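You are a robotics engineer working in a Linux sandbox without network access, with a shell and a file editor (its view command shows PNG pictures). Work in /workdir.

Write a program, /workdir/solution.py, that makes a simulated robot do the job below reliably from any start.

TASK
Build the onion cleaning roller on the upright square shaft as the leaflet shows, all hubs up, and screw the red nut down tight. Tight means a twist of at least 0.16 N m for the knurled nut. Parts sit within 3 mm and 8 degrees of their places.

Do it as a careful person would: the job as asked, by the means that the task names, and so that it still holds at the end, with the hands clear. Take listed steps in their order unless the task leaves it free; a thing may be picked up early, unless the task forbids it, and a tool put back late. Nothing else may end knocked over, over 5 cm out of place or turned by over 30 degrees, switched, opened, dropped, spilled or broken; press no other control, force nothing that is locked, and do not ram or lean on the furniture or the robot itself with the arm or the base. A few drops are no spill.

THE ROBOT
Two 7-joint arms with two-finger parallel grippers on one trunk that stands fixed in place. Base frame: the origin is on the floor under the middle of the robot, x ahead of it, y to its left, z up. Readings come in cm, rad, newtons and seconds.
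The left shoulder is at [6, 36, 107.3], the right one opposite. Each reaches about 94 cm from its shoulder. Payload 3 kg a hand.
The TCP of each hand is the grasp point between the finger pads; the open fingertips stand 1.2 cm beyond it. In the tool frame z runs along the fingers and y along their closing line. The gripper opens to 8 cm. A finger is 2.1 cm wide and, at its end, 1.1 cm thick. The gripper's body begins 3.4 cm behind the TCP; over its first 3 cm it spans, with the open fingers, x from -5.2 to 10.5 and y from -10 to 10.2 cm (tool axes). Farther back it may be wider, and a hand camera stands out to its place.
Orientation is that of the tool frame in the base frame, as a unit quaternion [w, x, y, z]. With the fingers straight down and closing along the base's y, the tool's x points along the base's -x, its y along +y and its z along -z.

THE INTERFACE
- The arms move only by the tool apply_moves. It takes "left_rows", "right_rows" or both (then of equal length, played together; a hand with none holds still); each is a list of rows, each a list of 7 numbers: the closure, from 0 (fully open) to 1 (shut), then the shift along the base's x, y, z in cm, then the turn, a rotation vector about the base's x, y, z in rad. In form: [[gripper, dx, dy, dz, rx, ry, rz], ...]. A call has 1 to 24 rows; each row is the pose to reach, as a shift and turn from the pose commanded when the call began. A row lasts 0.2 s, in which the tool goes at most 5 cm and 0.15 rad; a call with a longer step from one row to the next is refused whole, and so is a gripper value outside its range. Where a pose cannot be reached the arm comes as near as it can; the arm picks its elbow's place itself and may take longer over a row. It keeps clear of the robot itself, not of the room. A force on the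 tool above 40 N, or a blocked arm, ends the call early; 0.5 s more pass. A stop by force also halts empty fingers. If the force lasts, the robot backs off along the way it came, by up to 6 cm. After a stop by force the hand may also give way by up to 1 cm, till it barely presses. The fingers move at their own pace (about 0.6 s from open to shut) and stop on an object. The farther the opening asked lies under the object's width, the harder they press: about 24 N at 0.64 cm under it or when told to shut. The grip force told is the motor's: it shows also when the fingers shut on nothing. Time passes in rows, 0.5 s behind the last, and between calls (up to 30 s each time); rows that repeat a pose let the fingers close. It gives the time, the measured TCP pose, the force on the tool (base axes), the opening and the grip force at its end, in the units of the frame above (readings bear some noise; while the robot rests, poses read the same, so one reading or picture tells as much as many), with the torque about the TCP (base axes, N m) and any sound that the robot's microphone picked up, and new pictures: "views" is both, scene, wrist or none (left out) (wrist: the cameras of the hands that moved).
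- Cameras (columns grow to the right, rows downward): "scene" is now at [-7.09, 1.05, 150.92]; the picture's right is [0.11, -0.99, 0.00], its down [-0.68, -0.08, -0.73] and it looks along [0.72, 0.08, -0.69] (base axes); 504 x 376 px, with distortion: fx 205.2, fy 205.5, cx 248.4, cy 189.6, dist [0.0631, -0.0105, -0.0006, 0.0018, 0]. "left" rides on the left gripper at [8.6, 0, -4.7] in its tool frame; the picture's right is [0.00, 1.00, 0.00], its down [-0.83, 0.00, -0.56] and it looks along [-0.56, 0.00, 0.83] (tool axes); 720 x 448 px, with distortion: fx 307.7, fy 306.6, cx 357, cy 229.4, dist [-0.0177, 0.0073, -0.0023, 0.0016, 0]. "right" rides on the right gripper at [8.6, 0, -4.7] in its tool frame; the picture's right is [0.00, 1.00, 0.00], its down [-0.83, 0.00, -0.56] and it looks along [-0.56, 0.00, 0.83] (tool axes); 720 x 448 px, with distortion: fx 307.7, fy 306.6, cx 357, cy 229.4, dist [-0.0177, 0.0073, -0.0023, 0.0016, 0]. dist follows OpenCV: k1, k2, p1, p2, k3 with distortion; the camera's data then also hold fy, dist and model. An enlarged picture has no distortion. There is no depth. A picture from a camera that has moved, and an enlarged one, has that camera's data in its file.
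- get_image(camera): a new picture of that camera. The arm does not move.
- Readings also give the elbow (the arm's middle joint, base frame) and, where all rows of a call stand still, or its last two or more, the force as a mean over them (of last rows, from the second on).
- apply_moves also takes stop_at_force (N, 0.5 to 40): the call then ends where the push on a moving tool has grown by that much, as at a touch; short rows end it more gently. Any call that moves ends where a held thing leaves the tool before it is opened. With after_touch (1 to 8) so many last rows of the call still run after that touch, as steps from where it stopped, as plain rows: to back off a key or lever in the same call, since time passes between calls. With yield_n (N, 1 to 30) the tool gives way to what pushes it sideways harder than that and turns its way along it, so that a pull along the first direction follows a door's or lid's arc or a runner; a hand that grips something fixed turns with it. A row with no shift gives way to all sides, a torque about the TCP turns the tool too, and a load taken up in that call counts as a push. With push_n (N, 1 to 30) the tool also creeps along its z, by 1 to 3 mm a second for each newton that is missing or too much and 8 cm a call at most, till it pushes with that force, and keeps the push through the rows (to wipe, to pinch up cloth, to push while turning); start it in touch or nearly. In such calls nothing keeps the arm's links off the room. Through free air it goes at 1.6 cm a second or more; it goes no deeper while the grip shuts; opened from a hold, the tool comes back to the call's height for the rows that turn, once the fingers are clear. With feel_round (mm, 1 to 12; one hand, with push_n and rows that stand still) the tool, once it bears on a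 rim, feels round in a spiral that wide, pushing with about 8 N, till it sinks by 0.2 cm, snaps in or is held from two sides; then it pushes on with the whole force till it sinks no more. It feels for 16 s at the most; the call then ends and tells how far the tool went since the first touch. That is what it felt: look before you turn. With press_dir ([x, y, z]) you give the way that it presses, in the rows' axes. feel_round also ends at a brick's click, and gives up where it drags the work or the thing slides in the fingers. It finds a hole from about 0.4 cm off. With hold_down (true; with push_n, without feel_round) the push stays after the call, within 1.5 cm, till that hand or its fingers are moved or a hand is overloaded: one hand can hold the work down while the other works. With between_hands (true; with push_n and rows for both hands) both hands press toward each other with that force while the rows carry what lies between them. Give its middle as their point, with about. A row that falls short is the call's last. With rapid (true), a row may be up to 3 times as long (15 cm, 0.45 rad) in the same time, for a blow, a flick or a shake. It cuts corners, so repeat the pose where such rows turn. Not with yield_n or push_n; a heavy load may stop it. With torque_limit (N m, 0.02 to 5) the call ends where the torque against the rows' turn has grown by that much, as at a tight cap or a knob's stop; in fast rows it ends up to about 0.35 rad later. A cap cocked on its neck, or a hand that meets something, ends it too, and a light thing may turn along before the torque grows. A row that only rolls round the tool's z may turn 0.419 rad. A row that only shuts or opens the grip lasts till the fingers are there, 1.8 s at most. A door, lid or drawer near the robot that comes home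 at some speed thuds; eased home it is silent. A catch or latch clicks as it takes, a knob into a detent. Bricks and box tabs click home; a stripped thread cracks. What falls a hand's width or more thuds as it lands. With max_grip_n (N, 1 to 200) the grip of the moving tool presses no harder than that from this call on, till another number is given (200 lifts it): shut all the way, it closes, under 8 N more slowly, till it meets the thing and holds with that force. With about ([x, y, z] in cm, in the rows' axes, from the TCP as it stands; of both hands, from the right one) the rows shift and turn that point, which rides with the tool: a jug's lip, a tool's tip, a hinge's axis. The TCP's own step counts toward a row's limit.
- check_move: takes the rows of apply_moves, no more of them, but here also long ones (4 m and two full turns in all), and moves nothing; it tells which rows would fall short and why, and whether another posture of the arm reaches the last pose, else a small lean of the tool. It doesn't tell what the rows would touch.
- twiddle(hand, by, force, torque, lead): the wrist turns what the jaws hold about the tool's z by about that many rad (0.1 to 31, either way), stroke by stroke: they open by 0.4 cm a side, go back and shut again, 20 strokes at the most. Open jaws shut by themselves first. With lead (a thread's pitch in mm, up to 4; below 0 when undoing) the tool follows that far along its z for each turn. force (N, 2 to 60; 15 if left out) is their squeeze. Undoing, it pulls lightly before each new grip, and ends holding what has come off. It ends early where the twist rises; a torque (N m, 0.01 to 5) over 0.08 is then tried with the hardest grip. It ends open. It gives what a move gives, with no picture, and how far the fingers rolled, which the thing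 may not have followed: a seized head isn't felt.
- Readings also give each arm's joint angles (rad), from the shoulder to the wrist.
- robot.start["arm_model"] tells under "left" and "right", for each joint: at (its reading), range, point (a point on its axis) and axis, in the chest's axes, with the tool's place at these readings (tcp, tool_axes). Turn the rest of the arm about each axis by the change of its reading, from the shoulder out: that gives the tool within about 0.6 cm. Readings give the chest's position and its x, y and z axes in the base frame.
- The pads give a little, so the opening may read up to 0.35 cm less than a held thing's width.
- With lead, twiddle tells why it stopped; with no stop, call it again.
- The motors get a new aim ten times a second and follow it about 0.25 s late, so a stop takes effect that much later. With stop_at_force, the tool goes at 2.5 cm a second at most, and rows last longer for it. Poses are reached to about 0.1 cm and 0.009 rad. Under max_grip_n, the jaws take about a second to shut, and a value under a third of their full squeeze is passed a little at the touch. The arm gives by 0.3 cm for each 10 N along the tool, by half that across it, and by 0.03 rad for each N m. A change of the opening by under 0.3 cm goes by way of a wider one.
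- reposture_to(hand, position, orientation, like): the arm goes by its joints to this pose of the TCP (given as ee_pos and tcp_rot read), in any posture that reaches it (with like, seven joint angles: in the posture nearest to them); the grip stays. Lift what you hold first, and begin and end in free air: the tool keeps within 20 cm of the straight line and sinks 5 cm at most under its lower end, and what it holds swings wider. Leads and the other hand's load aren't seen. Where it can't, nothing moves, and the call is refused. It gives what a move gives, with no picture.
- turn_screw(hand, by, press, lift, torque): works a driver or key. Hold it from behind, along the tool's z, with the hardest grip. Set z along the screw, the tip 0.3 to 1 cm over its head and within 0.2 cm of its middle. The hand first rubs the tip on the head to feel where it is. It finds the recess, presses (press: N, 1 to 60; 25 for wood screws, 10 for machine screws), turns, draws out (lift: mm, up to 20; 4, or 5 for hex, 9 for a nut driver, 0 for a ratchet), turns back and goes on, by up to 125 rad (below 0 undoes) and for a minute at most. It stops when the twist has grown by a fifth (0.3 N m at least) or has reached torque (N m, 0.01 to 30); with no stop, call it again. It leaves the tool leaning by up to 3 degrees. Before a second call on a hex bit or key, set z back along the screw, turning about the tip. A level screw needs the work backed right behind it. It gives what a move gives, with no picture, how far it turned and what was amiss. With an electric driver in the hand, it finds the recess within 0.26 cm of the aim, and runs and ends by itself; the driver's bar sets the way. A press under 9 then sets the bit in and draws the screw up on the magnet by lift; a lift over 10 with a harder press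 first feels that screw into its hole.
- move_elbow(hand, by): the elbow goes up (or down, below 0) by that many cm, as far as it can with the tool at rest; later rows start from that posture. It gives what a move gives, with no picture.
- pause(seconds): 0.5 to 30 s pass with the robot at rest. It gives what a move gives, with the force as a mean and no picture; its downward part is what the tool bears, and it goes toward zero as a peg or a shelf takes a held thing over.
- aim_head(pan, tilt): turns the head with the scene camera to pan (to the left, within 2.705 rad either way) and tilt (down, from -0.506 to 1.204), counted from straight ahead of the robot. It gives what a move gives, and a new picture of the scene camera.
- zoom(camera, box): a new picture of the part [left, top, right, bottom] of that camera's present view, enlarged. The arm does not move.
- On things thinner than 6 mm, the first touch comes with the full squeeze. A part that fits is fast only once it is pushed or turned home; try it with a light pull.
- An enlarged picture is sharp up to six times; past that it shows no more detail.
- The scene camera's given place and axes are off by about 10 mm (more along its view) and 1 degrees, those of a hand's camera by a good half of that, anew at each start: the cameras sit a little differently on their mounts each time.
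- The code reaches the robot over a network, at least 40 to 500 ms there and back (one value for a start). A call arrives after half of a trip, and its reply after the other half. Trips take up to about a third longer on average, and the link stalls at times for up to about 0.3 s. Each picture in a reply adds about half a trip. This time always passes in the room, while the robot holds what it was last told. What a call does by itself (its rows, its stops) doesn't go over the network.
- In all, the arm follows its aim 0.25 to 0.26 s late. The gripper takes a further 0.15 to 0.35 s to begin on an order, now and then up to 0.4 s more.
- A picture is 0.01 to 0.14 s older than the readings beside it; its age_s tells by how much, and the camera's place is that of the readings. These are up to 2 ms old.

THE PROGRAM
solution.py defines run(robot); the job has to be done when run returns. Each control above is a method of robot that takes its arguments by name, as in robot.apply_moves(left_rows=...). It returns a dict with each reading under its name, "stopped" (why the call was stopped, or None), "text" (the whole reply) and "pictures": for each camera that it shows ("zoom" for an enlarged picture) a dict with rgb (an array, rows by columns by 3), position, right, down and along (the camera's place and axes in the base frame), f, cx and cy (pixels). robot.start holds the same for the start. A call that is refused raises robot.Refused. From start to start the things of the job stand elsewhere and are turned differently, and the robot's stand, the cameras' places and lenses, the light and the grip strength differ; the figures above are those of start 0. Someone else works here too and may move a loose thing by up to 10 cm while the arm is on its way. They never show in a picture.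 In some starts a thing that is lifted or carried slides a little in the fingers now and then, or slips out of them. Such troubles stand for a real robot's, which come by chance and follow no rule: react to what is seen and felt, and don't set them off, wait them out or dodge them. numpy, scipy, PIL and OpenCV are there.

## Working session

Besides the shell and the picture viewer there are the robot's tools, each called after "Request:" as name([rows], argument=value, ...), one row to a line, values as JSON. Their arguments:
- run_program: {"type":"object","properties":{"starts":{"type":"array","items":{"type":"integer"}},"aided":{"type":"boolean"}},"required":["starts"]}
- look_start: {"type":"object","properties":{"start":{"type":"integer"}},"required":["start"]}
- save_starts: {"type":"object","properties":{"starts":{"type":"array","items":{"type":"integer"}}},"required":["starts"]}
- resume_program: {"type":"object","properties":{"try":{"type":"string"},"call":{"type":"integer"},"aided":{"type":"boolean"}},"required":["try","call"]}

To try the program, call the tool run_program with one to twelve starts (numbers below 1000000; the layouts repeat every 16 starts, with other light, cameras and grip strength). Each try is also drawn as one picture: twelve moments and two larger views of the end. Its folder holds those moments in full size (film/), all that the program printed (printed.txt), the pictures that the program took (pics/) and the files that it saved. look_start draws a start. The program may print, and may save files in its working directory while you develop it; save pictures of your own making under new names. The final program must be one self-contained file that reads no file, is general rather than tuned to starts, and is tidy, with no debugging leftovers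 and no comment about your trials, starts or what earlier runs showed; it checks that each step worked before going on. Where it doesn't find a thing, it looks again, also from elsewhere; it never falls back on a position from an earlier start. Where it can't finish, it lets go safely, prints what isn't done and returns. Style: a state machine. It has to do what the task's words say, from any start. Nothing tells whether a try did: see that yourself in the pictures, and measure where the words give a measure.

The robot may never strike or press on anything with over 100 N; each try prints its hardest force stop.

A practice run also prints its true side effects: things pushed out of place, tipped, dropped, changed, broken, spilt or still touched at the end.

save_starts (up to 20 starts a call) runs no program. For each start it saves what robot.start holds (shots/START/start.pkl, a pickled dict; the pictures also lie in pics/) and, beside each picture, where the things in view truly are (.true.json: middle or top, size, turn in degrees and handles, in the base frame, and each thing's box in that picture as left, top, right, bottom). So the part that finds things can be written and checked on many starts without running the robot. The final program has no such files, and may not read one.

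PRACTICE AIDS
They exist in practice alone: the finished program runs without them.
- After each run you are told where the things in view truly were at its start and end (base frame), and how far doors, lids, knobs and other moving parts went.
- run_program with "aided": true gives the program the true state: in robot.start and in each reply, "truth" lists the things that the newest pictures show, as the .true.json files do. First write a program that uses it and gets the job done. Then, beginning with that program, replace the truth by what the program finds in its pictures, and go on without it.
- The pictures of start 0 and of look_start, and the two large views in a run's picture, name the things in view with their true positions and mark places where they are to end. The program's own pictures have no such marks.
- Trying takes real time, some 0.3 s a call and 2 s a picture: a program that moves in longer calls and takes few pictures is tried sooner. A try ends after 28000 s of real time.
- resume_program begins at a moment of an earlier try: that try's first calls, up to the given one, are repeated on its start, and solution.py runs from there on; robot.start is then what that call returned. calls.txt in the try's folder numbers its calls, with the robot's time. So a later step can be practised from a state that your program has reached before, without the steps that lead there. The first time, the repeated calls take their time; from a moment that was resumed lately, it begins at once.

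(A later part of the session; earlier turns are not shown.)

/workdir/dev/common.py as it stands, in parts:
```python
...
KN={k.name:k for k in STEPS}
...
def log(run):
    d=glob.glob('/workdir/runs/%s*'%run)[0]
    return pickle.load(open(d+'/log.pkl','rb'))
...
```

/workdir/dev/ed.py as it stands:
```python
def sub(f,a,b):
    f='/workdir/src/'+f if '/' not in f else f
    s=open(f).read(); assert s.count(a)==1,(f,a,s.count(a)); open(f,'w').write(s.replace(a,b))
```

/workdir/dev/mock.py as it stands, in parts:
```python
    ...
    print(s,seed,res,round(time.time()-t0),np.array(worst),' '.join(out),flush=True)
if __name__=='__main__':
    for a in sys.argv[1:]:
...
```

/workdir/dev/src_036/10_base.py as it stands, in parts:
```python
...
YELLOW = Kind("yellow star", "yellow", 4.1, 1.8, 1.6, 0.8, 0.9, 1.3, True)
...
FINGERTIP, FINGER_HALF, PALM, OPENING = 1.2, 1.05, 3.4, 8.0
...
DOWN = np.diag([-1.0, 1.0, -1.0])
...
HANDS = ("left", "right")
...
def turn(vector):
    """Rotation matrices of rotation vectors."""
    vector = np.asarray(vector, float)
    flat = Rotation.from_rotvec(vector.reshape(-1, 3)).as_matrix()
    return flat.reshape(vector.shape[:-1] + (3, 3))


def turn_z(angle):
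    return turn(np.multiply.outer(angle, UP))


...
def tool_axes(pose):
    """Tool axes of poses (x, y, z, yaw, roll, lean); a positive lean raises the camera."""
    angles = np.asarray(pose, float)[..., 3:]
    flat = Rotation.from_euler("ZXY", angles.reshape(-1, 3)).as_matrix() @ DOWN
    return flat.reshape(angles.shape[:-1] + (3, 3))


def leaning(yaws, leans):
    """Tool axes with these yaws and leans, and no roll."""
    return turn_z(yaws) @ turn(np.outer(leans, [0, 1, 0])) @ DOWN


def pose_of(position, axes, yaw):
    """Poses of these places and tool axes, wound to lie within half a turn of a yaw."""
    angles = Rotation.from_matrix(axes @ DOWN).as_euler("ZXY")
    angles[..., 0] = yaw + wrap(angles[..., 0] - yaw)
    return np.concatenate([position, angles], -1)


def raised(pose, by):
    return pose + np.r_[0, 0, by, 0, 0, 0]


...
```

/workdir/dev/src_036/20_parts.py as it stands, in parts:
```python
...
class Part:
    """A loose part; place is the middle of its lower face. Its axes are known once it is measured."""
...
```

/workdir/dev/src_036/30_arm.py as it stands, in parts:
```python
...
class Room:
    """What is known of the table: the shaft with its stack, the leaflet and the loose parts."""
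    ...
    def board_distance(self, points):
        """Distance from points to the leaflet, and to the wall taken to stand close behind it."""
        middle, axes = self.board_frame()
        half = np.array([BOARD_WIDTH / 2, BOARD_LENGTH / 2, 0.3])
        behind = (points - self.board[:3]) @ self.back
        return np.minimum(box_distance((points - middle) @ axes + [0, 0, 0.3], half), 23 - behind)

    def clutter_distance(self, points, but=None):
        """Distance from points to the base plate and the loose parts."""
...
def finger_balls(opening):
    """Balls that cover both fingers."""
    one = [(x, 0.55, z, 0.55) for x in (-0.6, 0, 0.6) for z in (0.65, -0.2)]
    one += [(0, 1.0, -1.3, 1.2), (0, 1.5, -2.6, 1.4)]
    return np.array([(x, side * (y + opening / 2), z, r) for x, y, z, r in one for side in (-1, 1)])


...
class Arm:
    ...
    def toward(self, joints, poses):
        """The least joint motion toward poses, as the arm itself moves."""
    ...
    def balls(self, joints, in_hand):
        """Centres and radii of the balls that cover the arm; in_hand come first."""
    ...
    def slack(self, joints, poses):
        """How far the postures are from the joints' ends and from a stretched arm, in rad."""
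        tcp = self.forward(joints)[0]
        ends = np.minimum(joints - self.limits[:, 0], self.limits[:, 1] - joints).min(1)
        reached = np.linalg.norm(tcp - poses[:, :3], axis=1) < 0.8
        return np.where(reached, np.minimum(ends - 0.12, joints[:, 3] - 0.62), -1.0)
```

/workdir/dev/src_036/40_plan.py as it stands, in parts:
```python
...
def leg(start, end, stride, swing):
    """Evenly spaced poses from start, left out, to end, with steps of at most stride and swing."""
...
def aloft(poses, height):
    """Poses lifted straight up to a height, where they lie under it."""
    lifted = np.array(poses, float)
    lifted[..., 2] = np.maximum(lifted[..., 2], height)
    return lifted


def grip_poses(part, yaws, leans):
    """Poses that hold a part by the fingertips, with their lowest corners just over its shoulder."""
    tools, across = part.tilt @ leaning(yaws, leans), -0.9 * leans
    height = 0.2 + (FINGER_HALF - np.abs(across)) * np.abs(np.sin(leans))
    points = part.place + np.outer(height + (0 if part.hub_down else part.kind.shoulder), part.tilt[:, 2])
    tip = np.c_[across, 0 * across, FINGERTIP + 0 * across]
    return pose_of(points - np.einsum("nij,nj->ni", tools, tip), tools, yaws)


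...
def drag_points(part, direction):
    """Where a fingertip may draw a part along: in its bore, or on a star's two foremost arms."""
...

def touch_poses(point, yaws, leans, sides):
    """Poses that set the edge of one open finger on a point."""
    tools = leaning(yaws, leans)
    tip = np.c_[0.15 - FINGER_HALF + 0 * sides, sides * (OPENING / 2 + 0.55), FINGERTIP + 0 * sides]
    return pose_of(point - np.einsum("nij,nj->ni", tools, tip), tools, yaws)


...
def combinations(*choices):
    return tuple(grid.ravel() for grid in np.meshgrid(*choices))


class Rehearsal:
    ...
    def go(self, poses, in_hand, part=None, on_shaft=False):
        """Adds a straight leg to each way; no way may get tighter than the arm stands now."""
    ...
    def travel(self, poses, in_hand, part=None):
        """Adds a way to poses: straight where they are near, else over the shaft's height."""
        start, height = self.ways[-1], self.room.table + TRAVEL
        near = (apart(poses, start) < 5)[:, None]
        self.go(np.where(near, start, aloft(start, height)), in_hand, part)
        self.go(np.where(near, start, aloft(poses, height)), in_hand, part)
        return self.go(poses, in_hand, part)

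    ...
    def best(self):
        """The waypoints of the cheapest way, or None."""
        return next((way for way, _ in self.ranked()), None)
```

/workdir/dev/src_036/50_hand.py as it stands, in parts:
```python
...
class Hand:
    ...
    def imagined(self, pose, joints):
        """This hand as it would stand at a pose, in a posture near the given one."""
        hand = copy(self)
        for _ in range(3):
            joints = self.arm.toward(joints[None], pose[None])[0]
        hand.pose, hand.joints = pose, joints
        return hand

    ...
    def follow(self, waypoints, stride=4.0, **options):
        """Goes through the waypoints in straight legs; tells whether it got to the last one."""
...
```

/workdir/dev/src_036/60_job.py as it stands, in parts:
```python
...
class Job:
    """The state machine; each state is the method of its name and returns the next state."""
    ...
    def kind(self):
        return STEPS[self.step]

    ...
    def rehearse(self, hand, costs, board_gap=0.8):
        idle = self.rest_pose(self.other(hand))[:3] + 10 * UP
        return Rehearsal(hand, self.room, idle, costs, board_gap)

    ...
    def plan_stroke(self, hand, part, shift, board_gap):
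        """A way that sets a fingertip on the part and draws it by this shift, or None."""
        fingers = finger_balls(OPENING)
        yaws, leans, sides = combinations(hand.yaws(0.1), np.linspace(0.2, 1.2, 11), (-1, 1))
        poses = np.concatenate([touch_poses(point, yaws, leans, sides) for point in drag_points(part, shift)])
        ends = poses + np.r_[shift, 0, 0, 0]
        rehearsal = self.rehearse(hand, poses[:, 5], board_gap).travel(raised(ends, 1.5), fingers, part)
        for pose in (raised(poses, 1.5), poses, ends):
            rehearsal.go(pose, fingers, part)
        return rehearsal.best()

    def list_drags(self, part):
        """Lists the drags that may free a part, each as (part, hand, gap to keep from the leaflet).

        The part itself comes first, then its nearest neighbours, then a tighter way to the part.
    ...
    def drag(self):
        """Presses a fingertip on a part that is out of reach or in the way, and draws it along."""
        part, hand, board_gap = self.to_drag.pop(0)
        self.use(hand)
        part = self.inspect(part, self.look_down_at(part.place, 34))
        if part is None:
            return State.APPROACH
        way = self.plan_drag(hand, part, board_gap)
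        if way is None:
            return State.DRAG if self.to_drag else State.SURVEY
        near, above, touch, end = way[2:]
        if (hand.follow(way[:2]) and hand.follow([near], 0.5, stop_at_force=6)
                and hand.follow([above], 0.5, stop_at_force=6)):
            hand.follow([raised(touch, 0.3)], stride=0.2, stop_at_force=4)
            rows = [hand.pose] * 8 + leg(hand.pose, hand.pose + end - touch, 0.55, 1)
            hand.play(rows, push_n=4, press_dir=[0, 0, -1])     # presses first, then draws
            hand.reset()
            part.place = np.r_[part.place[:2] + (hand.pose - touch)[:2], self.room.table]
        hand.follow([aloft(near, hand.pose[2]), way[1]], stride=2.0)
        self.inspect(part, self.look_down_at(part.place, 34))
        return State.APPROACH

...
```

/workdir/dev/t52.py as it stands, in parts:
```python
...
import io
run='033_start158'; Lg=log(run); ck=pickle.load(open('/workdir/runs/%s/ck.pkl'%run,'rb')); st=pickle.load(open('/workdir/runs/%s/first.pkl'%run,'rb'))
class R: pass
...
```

```bash
cd /workdir && sed -n 310,420p runs/038_start222/log.txt | tr -s ' ' | sed 's/array//g; s/ q \[[^]]*\]//' | grep -v "plan 0\|parts\|fit " | cut -c1-220; cat dev/t60.py; cat dev/t59.py | head -40
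```

```text
 166 438.1 APPROACH 8 yellow star
 167 443.0 move right 9 {} [55.05, -36.04, 116.47] e [-0.15 -0.08 0.06 -0.28 0.25 -0.09] F [0.6, 0.1, 0.2] w 4.45 
 168 444.7 move right 6 {} [43.94, -36.01, 116.19] e [-0.25 -0.06 -0.21 -0.22 0.16 -0.08] F [-0.2, -0.8, -0.1] w 4.45 
 168 444.7 APPROACH 8 yellow star
 168 444.7 DRAG 8 yellow star
 168 444.7 plan 17 / 150 (1.5, ([ 89.53, -40.45, 99.31, 2.39, 0. , 0.6 ]))
 169 450.6 move right 20 {} [83.6, -39.78, 106.02] e [-0.19 0.05 0.03 -0.42 -0.08 -0.03] F [-0.3, 0.4, 0.0] w 7.99 
 170 453.0 move right 9 {} [89.76, -40.4, 99.16] e [ 0.03 0.03 -0.17 0.02 -0.25 -0.12] F [0.0, -0.1, 0.0] w 7.99 
 171 453.0 DRAG 8 yellow star
 171 453.0 plan 15 / 150 (1.5, ([ 87.85, -23.29, 99.31, 2.69, 0. , 0.6 ]))
 172 470.3 move right 14 {} [88.01, -23.32, 99.34] e [-0.01 -0.05 -0.01 -0. 0.15 -0.04] F [0.0, -0.4, -0.5] w 7.99 
 173 470.3 plan 5 / 4818 (0.94, ([ 85.02, -25.79, 76.88, 3.19, 0. , 0.8 ]))
 174 481.2 move right 12 {} [85.08, -25.74, 104.47] e [-0.09 0.03 0.03 -0.1 -0.47 0.03] F [-0.1, 0.0, -0.6] w 7.99 
 175 485.8 move right 20 {'stop_at_force': 6} [85.09, -25.69, 94.62] e [-0.08 0.08 0. -0.05 -0.38 0.18] F [-0.1, -0.4, -0.1] w 7.99 
 176 490.4 move right 20 {'stop_at_force': 6} [85.09, -25.74, 84.84] e [-0.07 0.04 0.05 -0.13 -0.41 0.05] F [0.3, -0.6, -1.0] w 7.99 
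 177 493.8 move right 14 {'stop_at_force': 6} [85.12, -25.8, 78.45] e [-0.03 -0.01 0.05 -0.11 -0.45 0.22] F [0.0, -0.2, -0.2] w 7.99 
 178 497.7 move right 17 {'stop_at_force': 6} [92.07, -29.82, 78.47] e [-0. -0.04 0.08 0.05 0.04 0.07] F [-0.5, 0.1, -0.5] w 7.99 
 179 499.9 move right 8 {'stop_at_force': 4} [91.97, -29.75, 77.21] e [-0.09 0.03 0.03 0.05 0.07 0.08] F [-0.6, -0.2, 0.2] w 7.99 
 180 505.1 move right 23 {'push_n': 4, 'press_dir': [0, 0, -1]} [85.03, -25.75, 76.68] e [-0.09 0.04 -0.5 0.42 -0.07 0.11] F [0.0, -0.6, 2.2] w 7.98 
 181 509.5 move right 19 {} [85.14, -25.9, 104.16] e [ 0.03 -0.07 -0.73 0.19 -0.18 0.16] F [0.4, 0.5, -0.7] w 7.99 
 181 509.5 plan 32 / 150 (1.5, ([ 80.51, -21.42, 99.31, 3.19, 0. , 0.6 ]))
 182 512.5 move right 10 {} [80.38, -21.59, 99.18] e [-0.16 -0.19 -0.74 -0.12 -0.31 -0.17] F [-0.6, -0.2, 0.0] w 7.99 
 183 512.5 APPROACH 8 yellow star
 184 521.8 move right 20 {} [65.48, -29.91, 111.48] e [-0.14 -0.01 -0.61 -0.05 0.12 0.02] F [0.4, -0.4, 0.3] w 7.99 
 185 525.4 move right 15 {} [54.97, -35.9, 116.45] e [-0.12 0.02 -0.59 0.27 0.28 0.04] F [-0.3, 0.4, -0.3] w 7.99 
 186 527.2 move right 6 {} [43.79, -36.1, 116.25] e [-0.31 -0.16 -0.78 0.34 0.3 0.06] F [0.5, -0.1, 0.0] w 7.99 
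 186 527.2 APPROACH 8 yellow star
 186 527.2 DRAG 8 yellow star
 186 527.2 plan 17 / 150 (1.5, ([ 89.51, -40.47, 99.31, 2.39, 0. , 0.6 ]))
 187 533.4 move right 20 {} [83.71, -39.9, 105.97] e [ 0. -0.07 -0.65 -0.34 -0.08 -0.03] F [0.3, 0.6, -0.4] w 7.99 
 188 535.8 move right 9 {} [89.47, -40.35, 99.33] e [-0.16 0.06 -0.63 -0.15 -0.15 0.02] F [-0.1, 0.0, 0.8] w 7.99 
 189 535.8 DRAG 8 yellow star
 189 535.8 plan 12 / 150 (1.5, ([ 89.51, -40.47, 99.31, 2.39, 0. , 0.6 ]))
 190 535.8 DRAG 8 yellow star
 190 535.8 plan 12 / 150 (1.5, ([ 89.51, -40.47, 99.31, 2.39, 0. , 0.6 ]))
 191 535.8 plan 1 / 4818 (0.09, ([ 93.26, -28.26, 76.1 , 3.49, 0. , 0.6 ]))
 192 578.7 move right 15 {} [93.27, -28.22, 104.42] e [-0.11 -0.01 -0.63 0.02 -0.1 -0.14] F [0.3, 0.1, -0.2] w 7.99 
 193 583.2 move right 20 {'stop_at_force': 6} [93.25, -28.28, 94.47] e [-0.13 -0.06 -0.65 0.02 -0.1 -0.15] F [-0.2, 0.3, -0.4] w 7.99 
 194 587.8 move right 20 {'stop_at_force': 6} [93.26, -28.2, 84.58] e [-0.12 0.02 -0.62 0.02 -0.08 -0.16] F [-0.2, -0.4, 0.4] w 7.99 
 195 591.5 move right 15 {'stop_at_force': 6} [93.23, -28.26, 77.63] e [-0.15 -0.04 -0.61 0.01 -0.06 -0.18] F [-0.5, 0.4, -0.5] w 7.99 
 196 595.6 move right 18 {'stop_at_force': 6} [93.24, -36.29, 77.58] e [-0.16 -0.07 -0.66 -0.01 0.09 -0.2 ] F [-1.2, -0.9, 0.6] w 7.99 
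 197 597.6 move right 7 {'stop_at_force': 4} [93.24, -36.21, 76.41] e [-0.16 0.01 -0.63 -0.06 -0.03 0.01] F [-0.2, 0.4, 1.0] w 7.99 
 198 602.8 move right 23 {'push_n': 4, 'press_dir': [0, 0, -1]} [93.35, -28.37, 76.3] e [-0.04 -0.15 -0.74 -0.32 -0.44 -0.09] F [0.4, -1.2, 4.1] w 7.99 
 199 607.2 move right 19 {} [93.22, -28.06, 104.22] e [-0.08 0.05 -0.92 0.15 0.02 -0.03] F [0.5, 0.3, -0.4] w 7.99 
 199 607.2 plan 14 / 150 (1.47, ([ 88.38, -35.88, 99.31, 3.19, 0. , 0.6 ]))
 200 610.2 move right 11 {} [88.26, -35.95, 99.2] e [-0.18 -0.12 -0.93 -0.12 -0.24 -0.25] F [-0.9, 0.0, -0.4] w 7.99 
 201 610.2 APPROACH 8 yellow star
 202 617.5 move right 20 {} [68.77, -35.86, 111.39] e [-0.13 0.02 -0.9 -0.36 -0.11 -0.05] F [0.1, 0.5, 0.5] w 7.99 
 203 621.1 move right 15 {} [54.98, -35.98, 116.34] e [-0.13 -0.05 -0.93 0.1 0.11 -0.27] F [-1.0, 0.2, 1.0] w 7.99 
 204 622.9 move right 6 {} [44.15, -35.92, 116.27] e [ 0.04 0.01 -1.01 0.1 0.2 -0.31] F [0.6, -0.1, -0.3] w 7.99 
 204 622.9 APPROACH 8 yellow star
 204 622.9 DRAG 8 yellow star
 204 622.9 plan 18 / 150 (1.5, ([ 89.51, -32.43, 99.31, 2.39, -0. , 0.6 ]))
 205 628.5 move right 20 {} [83.47, -32.86, 105.92] e [-0.2 -0. -0.95 -0.45 -0.04 -0.15] F [-0.2, 0.5, -0.7] w 7.99 
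 206 630.9 move right 9 {} [89.45, -32.44, 99.22] e [-0.17 -0.04 -1. -0.3 -0.22 -0.05] F [0.9, 0.3, 0.0] w 7.99 
 207 630.9 plan 4 / 5 (0.34, ([ 63.93, -17.43, 96.74, 3.1 , 0. , 0.15]))
 207 630.9 plan 3 / 5 (1.5, ([ 63.94, -17.41, 96.74, 2.5 , 0. , 0.15]))
 207 630.9 plan 1 / 4818 (0.02, ([ 80.63, -28.16, 75.95, 3.69, 0. , 0.2 ]))
 208 646.9 move right 19 {} [80.64, -28.08, 104.32] e [-0.1 0.05 -1. 0.06 -0.24 -0.25] F [0.4, -0.1, 0.4] w 7.99 
 209 651.5 move right 20 {'stop_at_force': 6} [80.64, -28.15, 94.37] e [-0.1 -0.02 -0.97 0.06 -0.24 -0.26] F [0.3, 0.5, 0.6] w 7.99 
 210 656.0 move right 20 {'stop_at_force': 6} [80.61, -28.1, 84.5] e [-0.13 0.03 -0.87 0.06 -0.24 -0.28] F [0.1, -0.7, -0.5] w 7.99 
 211 659.6 move right 15 {'stop_at_force': 6} [80.61, -28.19, 77.46] e [-0.13 -0.05 -0.92 0.06 -0.24 -0.3 ] F [0.0, 0.1, 0.7] w 7.99 
 212 663.9 move right 18 {'stop_at_force': 6} [87.56, -32.04, 77.38] e [-0.11 0.09 -1. 0.06 -0.23 -0.32] F [-0.6, 0.2, 0.5] w 7.99 
 213 665.8 move right 7 {'stop_at_force': 4} [87.65, -32.1, 76.78] e [-0.02 0.05 -0. -0.02 -0.37 -0.33] F [0.0, 0.3, 0.9] w 7.99 stopped in row 6 (right hand): the force on the tool changed by as much as was asked; the c
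 214 670.9 move right 23 {'push_n': 4, 'press_dir': [0, 0, -1]} [80.69, -28.08, 76.73] e [-0.05 0.08 -0.05 -0.2 -0.66 -0.14] F [0.7, -0.1, 3.1] w 7.99 
 215 675.3 move right 19 {} [80.63, -28.21, 104.27] e [-0.05 0.03 -0.18 0.11 -0.08 -0.12] F [0.1, -0.5, -0.2] w 7.99 
 215 675.3 plan 32 / 150 (0.74, ([ 81.59, -32.59, 99.31, 3.39, 0. , 0.6 ]))
 216 679.1 move right 14 {} [81.71, -32.67, 99.26] e [ 0.08 -0.02 -0.16 -0.05 -0.18 -0.22] F [-0.5, 0.4, 0.1] w 7.99 
 217 679.1 APPROACH 8 yellow star
 217 679.1 plan 3 / 5 (1.5, ([ 63.94, -17.41, 96.74, 2.45, 0. , 0.15]))
 218 687.3 move right 22 {} [84.69, -30.7, 83.14] e [-0.14 0.14 -0.25 -0.01 -0.18 0.04] F [0.2, -0.2, 0.5] w 4.62 
 219 687.3 plan 3 / 5 (1.5, ([ 63.94, -17.41, 96.74, 2.45, 0. , 0.15]))
 219 687.3 GRIP 8 yellow star
 220 691.0 move right 5 {} [85.28, -31.21, 78.57] e [-0.19 0.16 -0.3 0.06 -0.2 0.19] F [0.5, 0.2, 0.7] w 4.62 
 221 693.0 move right 7 {'stop_at_force': 6} [85.76, -31.5, 76.28] e [-0.03 0.11 -0.25 0.13 -0.22 0.14] F [-0.1, 1.3, 0.0] w 4.62 
 222 694.7 move right 1 {} [85.76, -31.5, 76.3] e [-0.03 0.11 -0.23 0.12 -0.22 0.25] F [0.0, 0.8, 0.6] w 3.11 
 223 696.1 move right 4 {} [85.13, -31.26, 79.8] e [-0.23 0.04 -0.2 0.05 -0.08 -0.03] F [-0.4, -0.2, -0.4] w 3.11 
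 223 696.1 CARRY 8 yellow star
 223 696.1 plan 3 / 5 (1.5, ([ 63.95, -17.42, 96.7 , 2.45, 0. , 0.15]))
 224 700.7 move right 20 {} [63.82, -17.42, 103.01] e [-0.21 0.08 -0.39 0.05 -0.47 0. ] F [1.0, 0.2, -0.8] w 3.11 
 225 700.7 plan 3 / 5 (1.5, ([ 63.93, -17.42, 96.77, 2.46, -0. , 0.15]))
 225 700.7 THREAD 8 yellow star
 226 703.8 move right 4 {} [63.86, -17.47, 102.13] e [-0.16 0.04 -0.37 -0.01 -0.12 0.03] F [-0.5, -0.7, -0.1] w 3.11 
from common import *
R=sum((pickle.load(open('/tmp/res%d.pkl'%i,'rb')) for i in (0,1)),[])
print(Counter((r['what'],r['kind']) for r in R))
B=[r for r in R if r['what']=='both']
print('score',np.percentile([r['score'] for r in B],[0,1,5,50]),'err',np.percentile([r['err'] for r in B if r['err'] is not None],[50,90,99]),'old',np.percentile([r['olderr'] for r in B if r['err'] is not None],[50,90,99]))
def show(rs,n):
    rs=sorted(rs,key=lambda r:r['score'])[:n]; ims=[]
    for r in rs:
        im=np.ascontiguousarray(r['crop']).copy(); cv2.putText(im,'%s %d'%(r['kind'][:3],100*r['score']),(1,11),0,.4,(255,0,0),1); ims.append(im)
    return ims+[np.zeros((80,80,3),'u1')]*(-len(ims)%16)
sheet(show([r for r in R if r['what']=='new'],96)+show([r for r in R if r['what']=='lost'],48),16,'/workdir/v/tmp.png')
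from common import *
res=[]
for f in sorted(glob.glob('/tmp/tints/*.pkl'))[int(sys.argv[1])::2]:
    out,fits=pickle.load(open(f,'rb')); name=os.path.basename(f)[:-4]
    for e in out:
        tint=e['tint'].astype('f4'); shown=e['shown']; grid=level_grid(e['c'],e['half']+6,.15); found=[]; eye=e['eye']
        for kind,score in part_scores(tint,shown,.15).items():
            while score.max()>.62:
                i=peak(score); spot=grid[i]; place=spot+(spot-eye)*(1.2-kind.waist)/(eye[2]-spot[2])
                if np.abs(place-e['c'])[:2].max()<e['half']: p=Part(kind,np.r_[place[:2],e['c'][2]-1.2],score.max()); p.i=i; found.append(p)
                score=score*(np.linalg.norm(grid-spot,axis=-1)>1.6*kind.radius)
        found=distinct(found); pad=np.pad(tint,((60,60),(60,60),(0,0)))
        def crop(xy):
            k=np.round((xy-grid[0,0,:2])/.15).astype(int)+20; return np.clip(np.exp(pad[k[0]:k[0]+80,k[1]:k[1]+80])*150,0,255).astype('u1')
        for p in found:
            o=[q for q in e['out'] if q[0]==p.kind.name and np.linalg.norm(q[1][:2]-p.place[:2])<1.5]
            if p.kind is FLANGE or not o:
                t=[q[:2] for n,q,s in fits if np.linalg.norm(q[:2]-p.place[:2])<2]
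                res.append(dict(what='both' if o else 'new',kind=p.kind.name,score=float(p.score),run=name,n=e['n'],crop=None if o else crop(p.place[:2]),err=np.linalg.norm(t[0]-p.place[:2]) if t else None,olderr=np.linalg.norm(t[0]-o[0][1][:2]) if t and o else None))
        for q in e['out']:
            if not [p for p in found if q[0]==p.kind.name and np.linalg.norm(q[1][:2]-p.place[:2])<1.5]:
                res.append(dict(what='lost',kind=q[0],score=float(q[2]),run=name,n=e['n'],crop=crop(q[1][:2])))
pickle.dump(res,open('/tmp/res%s.pkl'%sys.argv[1],'wb'))
```

```bash
cd /workdir/dev && cat > t61.py <<'E'
from common import *
class R: pass
def load(run,n):
    d='/workdir/runs/'+run
    ck=pickle.loads(pickle.load(open(d+'/ck.pkl','rb'))[n]); st=pickle.load(open(d+'/first.pkl','rb'))
    r=R(); r.start=st; job=Job(r); job.step=ck['step']
    for h,dd in zip(job.hands,ck['hands']): h.__dict__.update(dd)
    job.hand=job.hands[HANDS.index(ck['hand'])]
    job.room=Room(ck['room']['foot'],ck['room']['board']); job.room.__dict__.update(ck['room'])
    job.room.parts=[Part(KN[k],p,s) for k,p,s in ck['parts']]
    return job
if __name__=='__main__':
    job=load('038_start238',190); room=job.room; hand=job.hand
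    print(room.board,room.foot,[(p.kind.name,p.place[:2]) for p in room.parts])
    part=[p for p in room.parts if p.kind is YELLOW][0]; part.axes=turn_z(np.radians(1.1)); part.place=np.r_[92.8,-43.6,74.02]; job.part=part
    hand.pose=np.array([89.33,-40.62,99.32,2.42,0,.6]); hand.joints=hand.imagined(hand.pose,np.array([-0.08,0.81,0.11,1.19,-0.68,0.77,-2.03])).joints
    fingers=finger_balls(OPENING)
    shift=np.r_[0,8,0.]
    yaws,leans,rolls,sides=combinations(hand.yaws(0.1),np.linspace(0,1.2,13),np.linspace(0,.6,5),(-1,1))
    def tp(point):
        out=[]
        for sg in (1,):
            tools=turn_z(yaws)@turn(np.outer(leans,[0,1,0]))@turn(np.outer(-rolls*sides,[1,0,0]))@DOWN
            tip=np.c_[0.15-FINGER_HALF+0*sides,sides*(OPENING/2+.55),FINGERTIP+0*sides]
            out.append(pose_of(point-np.einsum('nij,nj->ni',tools,tip),tools,yaws))
        return np.concatenate(out)
    for k,point in enumerate(drag_points(part,shift)):
        poses=tp(point); print('point',point, 'tcp above point', np.percentile(poses[:,2]-point[2],[0,50,100]))
        J=np.tile(hand.joints,(len(poses),1)); ends=poses+np.r_[shift,0,0,0]; prev=np.tile(hand.pose,(len(poses),1))
        for tgt in (aloft(prev,104.5),aloft(ends,104.5),raised(ends,1.5),poses):
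            for st in leg(prev,tgt,5,.3): J=hand.arm.toward(hand.arm.toward(J,st),st)
            prev=tgt
        c,r=hand.arm.balls(J,fingers); b=(room.board_distance(c)-r); sl=hand.arm.slack(J,poses)
        tab=(c[...,2]-room.table-r)[:,len(fingers):].min(1)
        cl=(room.clutter_distance(c,part)-r).min(1)
        for name,extra in (('with clutter',cl>.25),('no clutter',True)):
          for roll in np.unique(rolls):
            ok=(sl>0)&(tab>.6)&extra&(rolls==roll)
            if ok.any():
                i=np.flatnonzero(ok)[np.argmax(b.min(1)[ok])]
                print(' ',name,'roll %.2f n %d best gap %.2f ball %d'%(roll,ok.sum(),b[i].min(),b[i].argmin()-len(fingers)),'yaw %.2f lean %.2f side %d'%(yaws[i],leans[i],sides[i]),'slack %.2f tab %.1f cl %.1f'%(sl[i],tab[i],cl[i]),J[i])
E
time python3 t61.py
```

```text
[ 65.75 -37.25  74.02   4.62] [ 63.96 -17.5   74.02] [('yellow star', array([ 92.74, -43.61])), ('blue star', array([ 84.83, -21.29])), ('ball bearing', array([ 44.  , -17.76])), ('end flange', array([ 44.34, -27.19])), ('drive pulley', array([ 33.78, -38.58])), ('knurled nut', array([ 35.89, -25.8 ])), ('white spacer', array([ 37.38, -17.66])), ('white spacer', array([ 31.8 , -10.88]))]
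point [ 92.8  -43.6   75.42] tcp above point [1.2  2.25 3.67]
  with clutter roll 0.00 n 142 best gap -1.55 ball 9 yaw 3.42 lean 0.40 side 1 slack 0.00 tab 4.8 cl 6.9 [-0.24  1.48  0.5   0.62 -0.45  0.73 -3.41]
  with clutter roll 0.15 n 117 best gap -2.02 ball 9 yaw 3.32 lean 0.50 side 1 slack 0.09 tab 3.9 cl 8.4 [-0.35  1.44  0.61  0.79 -0.4   0.6  -3.44]
  with clutter roll 0.30 n 108 best gap -1.94 ball 9 yaw 3.12 lean 0.50 side 1 slack 0.12 tab 3.4 cl 9.4 [-0.36  1.47  0.65  0.74 -0.34  0.6  -3.36]
  with clutter roll 0.45 n 96 best gap -2.32 ball 9 yaw 2.82 lean 0.50 side 1 slack 0.14 tab 2.7 cl 10.4 [-0.37  1.47  0.66  0.79 -0.32  0.47 -3.13]
  with clutter roll 0.60 n 100 best gap -1.86 ball 7 yaw 3.52 lean 0.40 side -1 slack 0.02 tab 2.3 cl 9.8 [-0.14  1.43  0.11  0.64 -0.87  0.59 -2.93]
  no clutter roll 0.00 n 142 best gap -1.55 ball 9 yaw 3.42 lean 0.40 side 1 slack 0.00 tab 4.8 cl 6.9 [-0.24  1.48  0.5   0.62 -0.45  0.73 -3.41]
  no clutter roll 0.15 n 117 best gap -2.02 ball 9 yaw 3.32 lean 0.50 side 1 slack 0.09 tab 3.9 cl 8.4 [-0.35  1.44  0.61  0.79 -0.4   0.6  -3.44]
  no clutter roll 0.30 n 108 best gap -1.94 ball 9 yaw 3.12 lean 0.50 side 1 slack 0.12 tab 3.4 cl 9.4 [-0.36  1.47  0.65  0.74 -0.34  0.6  -3.36]
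  no clutter roll 0.45 n 96 best gap -2.32 ball 9 yaw 2.82 lean 0.50 side 1 slack 0.14 tab 2.7 cl 10.4 [-0.37  1.47  0.66  0.79 -0.32  0.47 -3.13]
  no clutter roll 0.60 n 100 best gap -1.86 ball 7 yaw 3.52 lean 0.40 side -1 slack 0.02 tab 2.3 cl 9.8 [-0.14  1.43  0.11  0.64 -0.87  0.59 -2.93]
point [ 94.74 -40.61  74.62] tcp above point [1.2  2.25 3.67]
  with clutter roll 0.00 n 43 best gap -0.83 ball 9 yaw 3.42 lean 0.60 side 1 slack 0.05 tab 3.0 cl 4.1 [-0.25  1.53  0.57  0.67 -0.49  0.47 -3.4 ]
  with clutter roll 0.15 n 31 best gap -1.83 ball 29 yaw 3.22 lean 0.70 side 1 slack 0.07 tab 2.1 cl 4.5 [-0.3   1.53  0.63  0.75 -0.5   0.32 -3.3 ]
  with clutter roll 0.30 n 20 best gap -2.09 ball 29 yaw 3.12 lean 0.70 side 1 slack 0.05 tab 1.6 cl 5.8 [-0.35  1.56  0.74  0.75 -0.44  0.34 -3.38]
  with clutter roll 0.45 n 9 best gap -2.41 ball 11 yaw 3.12 lean 0.70 side -1 slack 0.08 tab 1.0 cl 6.8 [-0.06  1.43 -0.02  0.7  -0.96  0.5  -2.27]
  no clutter roll 0.00 n 43 best gap -0.83 ball 9 yaw 3.42 lean 0.60 side 1 slack 0.05 tab 3.0 cl 4.1 [-0.25  1.53  0.57  0.67 -0.49  0.47 -3.4 ]
  no clutter roll 0.15 n 31 best gap -1.83 ball 29 yaw 3.22 lean 0.70 side 1 slack 0.07 tab 2.1 cl 4.5 [-0.3   1.53  0.63  0.75 -0.5   0.32 -3.3 ]
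  no clutter roll 0.30 n 20 best gap -2.09 ball 29 yaw 3.12 lean 0.70 side 1 slack 0.05 tab 1.6 cl 5.8 [-0.35  1.56  0.74  0.75 -0.44  0.34 -3.38]
  no clutter roll 0.45 n 9 best gap -2.41 ball 11 yaw 3.12 lean 0.70 side -1 slack 0.08 tab 1.0 cl 6.8 [-0.06  1.43 -0.02  0.7  -0.96  0.5  -2.27]
point [ 92.06 -40.11  74.62] tcp above point [1.2  2.25 3.67]
  with clutter roll 0.00 n 147 best gap -1.06 ball 10 yaw 2.72 lean 0.70 side 1 slack 0.01 tab 2.5 cl 2.8 [-0.02  1.49  0.09  0.63 -0.77  0.47 -2.16]
  with clutter roll 0.15 n 125 best gap -1.13 ball 9 yaw 3.42 lean 0.40 side 1 slack 0.03 tab 3.6 cl 6.0 [-0.27  1.47  0.6   0.69 -0.37  0.76 -3.5 ]
  with clutter roll 0.30 n 90 best gap -1.43 ball 28 yaw 2.32 lean 0.70 side 1 slack 0.04 tab 1.6 cl 6.0 [-0.02  1.47  0.03  0.66 -0.76  0.38 -1.84]
  with clutter roll 0.45 n 81 best gap -1.17 ball 7 yaw 3.62 lean 0.40 side -1 slack 0.05 tab 2.3 cl 7.8 [-0.18  1.44  0.26  0.67 -0.75  0.55 -3.2 ]
  with clutter roll 0.60 n 81 best gap -0.06 ball 6 yaw 3.72 lean 0.30 side -1 slack 0.02 tab 1.8 cl 6.7 [-0.12  1.44  0.18  0.64 -0.85  0.59 -3.17]
  no clutter roll 0.00 n 147 best gap -1.06 ball 10 yaw 2.72 lean 0.70 side 1 slack 0.01 tab 2.5 cl 2.8 [-0.02  1.49  0.09  0.63 -0.77  0.47 -2.16]
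  no clutter roll 0.15 n 125 best gap -1.13 ball 9 yaw 3.42 lean 0.40 side 1 slack 0.03 tab 3.6 cl 6.0 [-0.27  1.47  0.6   0.69 -0.37  0.76 -3.5 ]
  no clutter roll 0.30 n 90 best gap -1.43 ball 28 yaw 2.32 lean 0.70 side 1 slack 0.04 tab 1.6 cl 6.0 [-0.02  1.47  0.03  0.66 -0.76  0.38 -1.84]
  no clutter roll 0.45 n 81 best gap -1.17 ball 7 yaw 3.62 lean 0.40 side -1 slack 0.05 tab 2.3 cl 7.8 [-0.18  1.44  0.26  0.67 -0.75  0.55 -3.2 ]
  no clutter roll 0.60 n 81 best gap -0.06 ball 6 yaw 3.72 lean 0.30 side -1 slack 0.02 tab 1.8 cl 6.7 [-0.12  1.44  0.18  0.64 -0.85  0.59 -3.17]
real	0m28.862s
user	0m26.865s
sys	0m1.405s
```

```bash
cd /workdir/dev && sed -i 's/np.linspace(0,1.2,13),np.linspace(0,.6,5)/np.linspace(-.2,.9,12),np.linspace(.45,1.05,7)/; s/for name,extra in .*/for name,extra in (("c",cl>.25),):/' t61.py && time python3 t61.py; grep -h leaflet ../shots/14/pics/*.true.json | head -3; python3 - <<'E'
import json,glob
for f in glob.glob('/workdir/shots/14/pics/*.true.json'):
    for t in json.load(open(f))['things']:
        if 'leaf' in t['name']: print(t)
import pickle
print(pickle.load(open('/workdir/dev/layouts.pkl','rb'))[14])
E
```

```text
[ 65.75 -37.25  74.02   4.62] [ 63.96 -17.5   74.02] [('yellow star', array([ 92.74, -43.61])), ('blue star', array([ 84.83, -21.29])), ('ball bearing', array([ 44.  , -17.76])), ('end flange', array([ 44.34, -27.19])), ('drive pulley', array([ 33.78, -38.58])), ('knurled nut', array([ 35.89, -25.8 ])), ('white spacer', array([ 37.38, -17.66])), ('white spacer', array([ 31.8 , -10.88]))]
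point [ 92.8  -43.6   75.42] tcp above point [2.61 3.77 4.63]
  c roll 0.45 n 97 best gap -2.32 ball 9 yaw 2.82 lean 0.50 side 1 slack 0.14 tab 2.7 cl 10.4 [-0.37  1.47  0.66  0.79 -0.32  0.47 -3.13]
  c roll 0.55 n 88 best gap -2.49 ball 9 yaw 2.62 lean 0.40 side 1 slack 0.03 tab 2.6 cl 12.2 [-0.33  1.52  0.65  0.65 -0.25  0.54 -2.99]
  c roll 0.65 n 87 best gap -1.96 ball 7 yaw 3.62 lean 0.40 side -1 slack 0.08 tab 2.0 cl 9.7 [-0.14  1.4   0.1   0.7  -0.93  0.51 -2.94]
  c roll 0.75 n 129 best gap -1.15 ball 2 yaw 3.72 lean 0.30 side -1 slack 0.03 tab 1.6 cl 9.2 [-0.11  1.43  0.07  0.65 -0.98  0.56 -3.  ]
  c roll 0.85 n 114 best gap -0.78 ball 6 yaw 3.62 lean 0.30 side -1 slack 0.02 tab 0.9 cl 8.2 [-0.04  1.43 -0.02  0.64 -1.06  0.67 -2.79]
point [ 94.74 -40.61  74.62] tcp above point [2.61 3.77 4.63]
  c roll 0.45 n 9 best gap -2.41 ball 11 yaw 3.12 lean 0.70 side -1 slack 0.08 tab 1.0 cl 6.8 [-0.06  1.43 -0.02  0.7  -0.96  0.5  -2.27]
point [ 92.06 -40.11  74.62] tcp above point [2.61 3.77 4.63]
  c roll 0.45 n 83 best gap -1.17 ball 7 yaw 3.62 lean 0.40 side -1 slack 0.05 tab 2.3 cl 7.8 [-0.18  1.44  0.26  0.67 -0.75  0.55 -3.2 ]
  c roll 0.55 n 77 best gap -0.87 ball 31 yaw 0.82 lean -0.10 side 1 slack 0.02 tab 2.1 cl 7.9 [ 0.07  1.45 -0.32  0.64 -0.05  0.61 -0.66]
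  c roll 0.65 n 94 best gap -0.10 ball 6 yaw 3.72 lean 0.30 side -1 slack 0.07 tab 1.5 cl 6.3 [-0.11  1.41  0.13  0.69 -0.91  0.57 -3.07]
  c roll 0.75 n 92 best gap 0.75 ball 4 yaw 3.82 lean 0.20 side -1 slack 0.04 tab 0.8 cl 5.7 [-0.07  1.43  0.09  0.66 -0.98  0.6  -3.11]
(array([ 64. , -17.5,  74. ]), array([ 65.5       , -37.        ,  74.        ,   4.63384916]))
real	0m35.659s
user	0m34.319s
sys	0m1.486s
```

```bash
cd /workdir && PYTHONPATH=dev python3 - <<'E'
from ed import sub
sub('40_plan.py','''def touch_poses(point, yaws, leans, sides):
    """Poses that set the edge of one open finger on a point."""
    tools = leaning(yaws, leans)
    tip = np.c_[0.15 - FINGER_HALF + 0 * sides, sides * (OPENING / 2 + 0.55), FINGERTIP + 0 * sides]
''','''def touch_poses(point, yaws, roll, leans, sides):
    """Poses that set the edge of one open finger on a point; a roll dips that finger."""
    tools = tool_axes(np.c_[np.zeros((len(yaws), 3)), yaws, -roll * sides, leans])
    tip = np.c_[0.15 - FINGER_HALF + 0 * sides, sides * (OPENING / 2 + 0.55 * (1 + roll)),
                FINGERTIP + 0 * sides]
''')
sub('60_job.py','''        """A way that sets a fingertip on the part and draws it by this shift, or None."""
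        fingers = finger_balls(OPENING)
        yaws, leans, sides = combinations(hand.yaws(0.1), np.linspace(0.2, 1.2, 11), (-1, 1))
        poses = np.concatenate([touch_poses(point, yaws, leans, sides) for point in drag_points(part, shift)])
        ends = poses + np.r_[shift, 0, 0, 0]
        rehearsal = self.rehearse(hand, poses[:, 5], board_gap).travel(raised(ends, 1.5), fingers, part)
        for pose in (raised(poses, 1.5), poses, ends):
            rehearsal.go(pose, fingers, part)
        return rehearsal.best()
''','''        """A way that sets a fingertip on the part and draws it by this shift, or None."""
        fingers, points = finger_balls(OPENING), drag_points(part, shift)
        yaws, leans, sides = combinations(hand.yaws(0.1), np.linspace(0.1, 1.2, 12), (-1, 1))
        for roll in (0.0, 0.72):    # a rolled hand can reach round a corner
            poses = np.concatenate([touch_poses(point, yaws, roll, leans, sides) for point in points])
            ends = poses + np.r_[shift, 0, 0, 0]
            rehearsal = self.rehearse(hand, poses[:, 5], board_gap).travel(raised(ends, 1.5), fingers, part)
            for pose in (raised(poses, 1.5), poses, ends):
                rehearsal.go(pose, fingers, part)
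            if len(rehearsal.alive):
                break
        return rehearsal.best()
''')
E
cd dev && cat > t62.py <<'E'
from t61 import *
job=load('038_start238',190); room=job.room; hand=job.hand
part=[p for p in room.parts if p.kind is YELLOW][0]; part.axes=turn_z(np.radians(1.1)); part.place=np.r_[92.8,-43.6,74.02]; job.part=part
hand.pose=np.array([89.33,-40.62,99.32,2.42,0,.6]); hand.joints=hand.imagined(hand.pose,np.array([-0.08,0.81,0.11,1.19,-0.68,0.77,-2.03])).joints
fingers=finger_balls(OPENING)
for ang in (70,90,110):
  shift=8*np.r_[np.cos(np.radians(ang)),np.sin(np.radians(ang)),0]; points=drag_points(part,shift)
  yaws, leans, sides = combinations(hand.yaws(0.1), np.linspace(0.1, .8, 8), (-1, 1))
  for roll in (.6,.66,.72,.78):
    t=time.time()
    poses = np.concatenate([touch_poses(point, yaws, roll, leans, sides) for point in points[1:]])
    ends = poses + np.r_[shift, 0, 0, 0]
    rehearsal = job.rehearse(hand, poses[:, 5], 0.1).travel(raised(ends, 1.5), fingers, part); n=[len(rehearsal.alive)]
    for pose in (raised(poses, 1.5), poses, ends):
        rehearsal.go(pose, fingers, part); n.append(len(rehearsal.alive))
    print(ang,roll,n,round(time.time()-t),[(poses[i].round(2).tolist(),round(rehearsal.least[i],2)) for i in rehearsal.alive[:4]],flush=True)
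E
time python3 t62.py
```

```text
70 0.6 [18, 0, 0, 0] 2 []
70 0.66 [18, 0, 0, 0] 2 []
70 0.72 [18, 0, 0, 0] 2 []
70 0.78 [14, 0, 0, 0] 2 []
90 0.6 [103, 3, 0, 0] 2 []
90 0.66 [125, 6, 1, 1] 2 [([94.13, -42.36, 78.75, 3.72, 0.66, 0.3], np.float64(0.01))]
90 0.72 [138, 7, 3, 1] 3 [([94.01, -42.17, 78.94, 3.72, 0.72, 0.3], np.float64(0.15))]
90 0.78 [137, 10, 6, 1] 3 [([94.34, -41.5, 79.08, 3.92, 0.78, 0.2], np.float64(0.03))]
110 0.6 [313, 4, 0, 0] 3 []
110 0.66 [286, 9, 1, 1] 3 [([94.13, -42.36, 78.75, 3.72, 0.66, 0.3], np.float64(0.06))]
110 0.72 [266, 13, 3, 3] 3 [([94.5, -41.67, 78.9, 3.92, 0.72, 0.2], np.float64(0.04)), ([93.79, -42.36, 78.94, 3.62, 0.72, 0.3], np.float64(0.1)), ([94.01, -42.17, 78.94, 3.72, 0.72, 0.3], np.float64(0.15))]
110 0.78 [239, 18, 8, 0] 3 []
real	0m30.602s
user	0m28.349s
sys	0m2.444s
```

```bash
cd /workdir && PYTHONPATH=dev python3 - <<'E'
from ed import sub
sub('60_job.py','np.linspace(0.1, 1.2, 12)','np.linspace(0.2, 1.2, 11)')
sub('60_job.py','''            hand.follow([raised(touch, 0.3)], stride=0.2, stop_at_force=4)
''','''            for _ in range(3):      # a first touch may be the hand's, and not the fingertip's
                if hand.follow([raised(touch, 0.3)], stride=0.2, stop_at_force=3):
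                    break
''')
E
./build.sh && T=560 dev/mockall.sh 14 14:1
```

```text
1742 lines
14 1 ok 79 [0.32 0.04] U 4:[ 88. -13.]0.45 A8 DRAG8[ 91. -43.]r by[0. 5.] A8 A8 DRAG8[ 91. -38.]r DRAG8[ 91. -25.]r by[-6.9  4. ] A8 A8 DRAG8[ 91. -38.]r by[0. 8.] A8 8:[ 91. -30.]0.45 U 10:[ 84. -21.]0.45 15:[ 36. -27.]0.45 U
14 0 ok 105 [0.45 0.03] U A4 DRAG4[ 90. -11.]r by[-7.9  1.4] A4 A8 DRAG8[ 93. -44.]r by[-1.7  4.7] A8 U A8 DRAG8[ 91. -39.]r by[1.7 4.7] A8 A8 DRAG8[ 93. -34.]r DRAG8[ 92. -25.]r by[-6.9  4. ] A8 A8 8:[ 93. -34.]0.75 10:[ 85. -21.]0.45 U 15:[ 36. -26.]0.45
```

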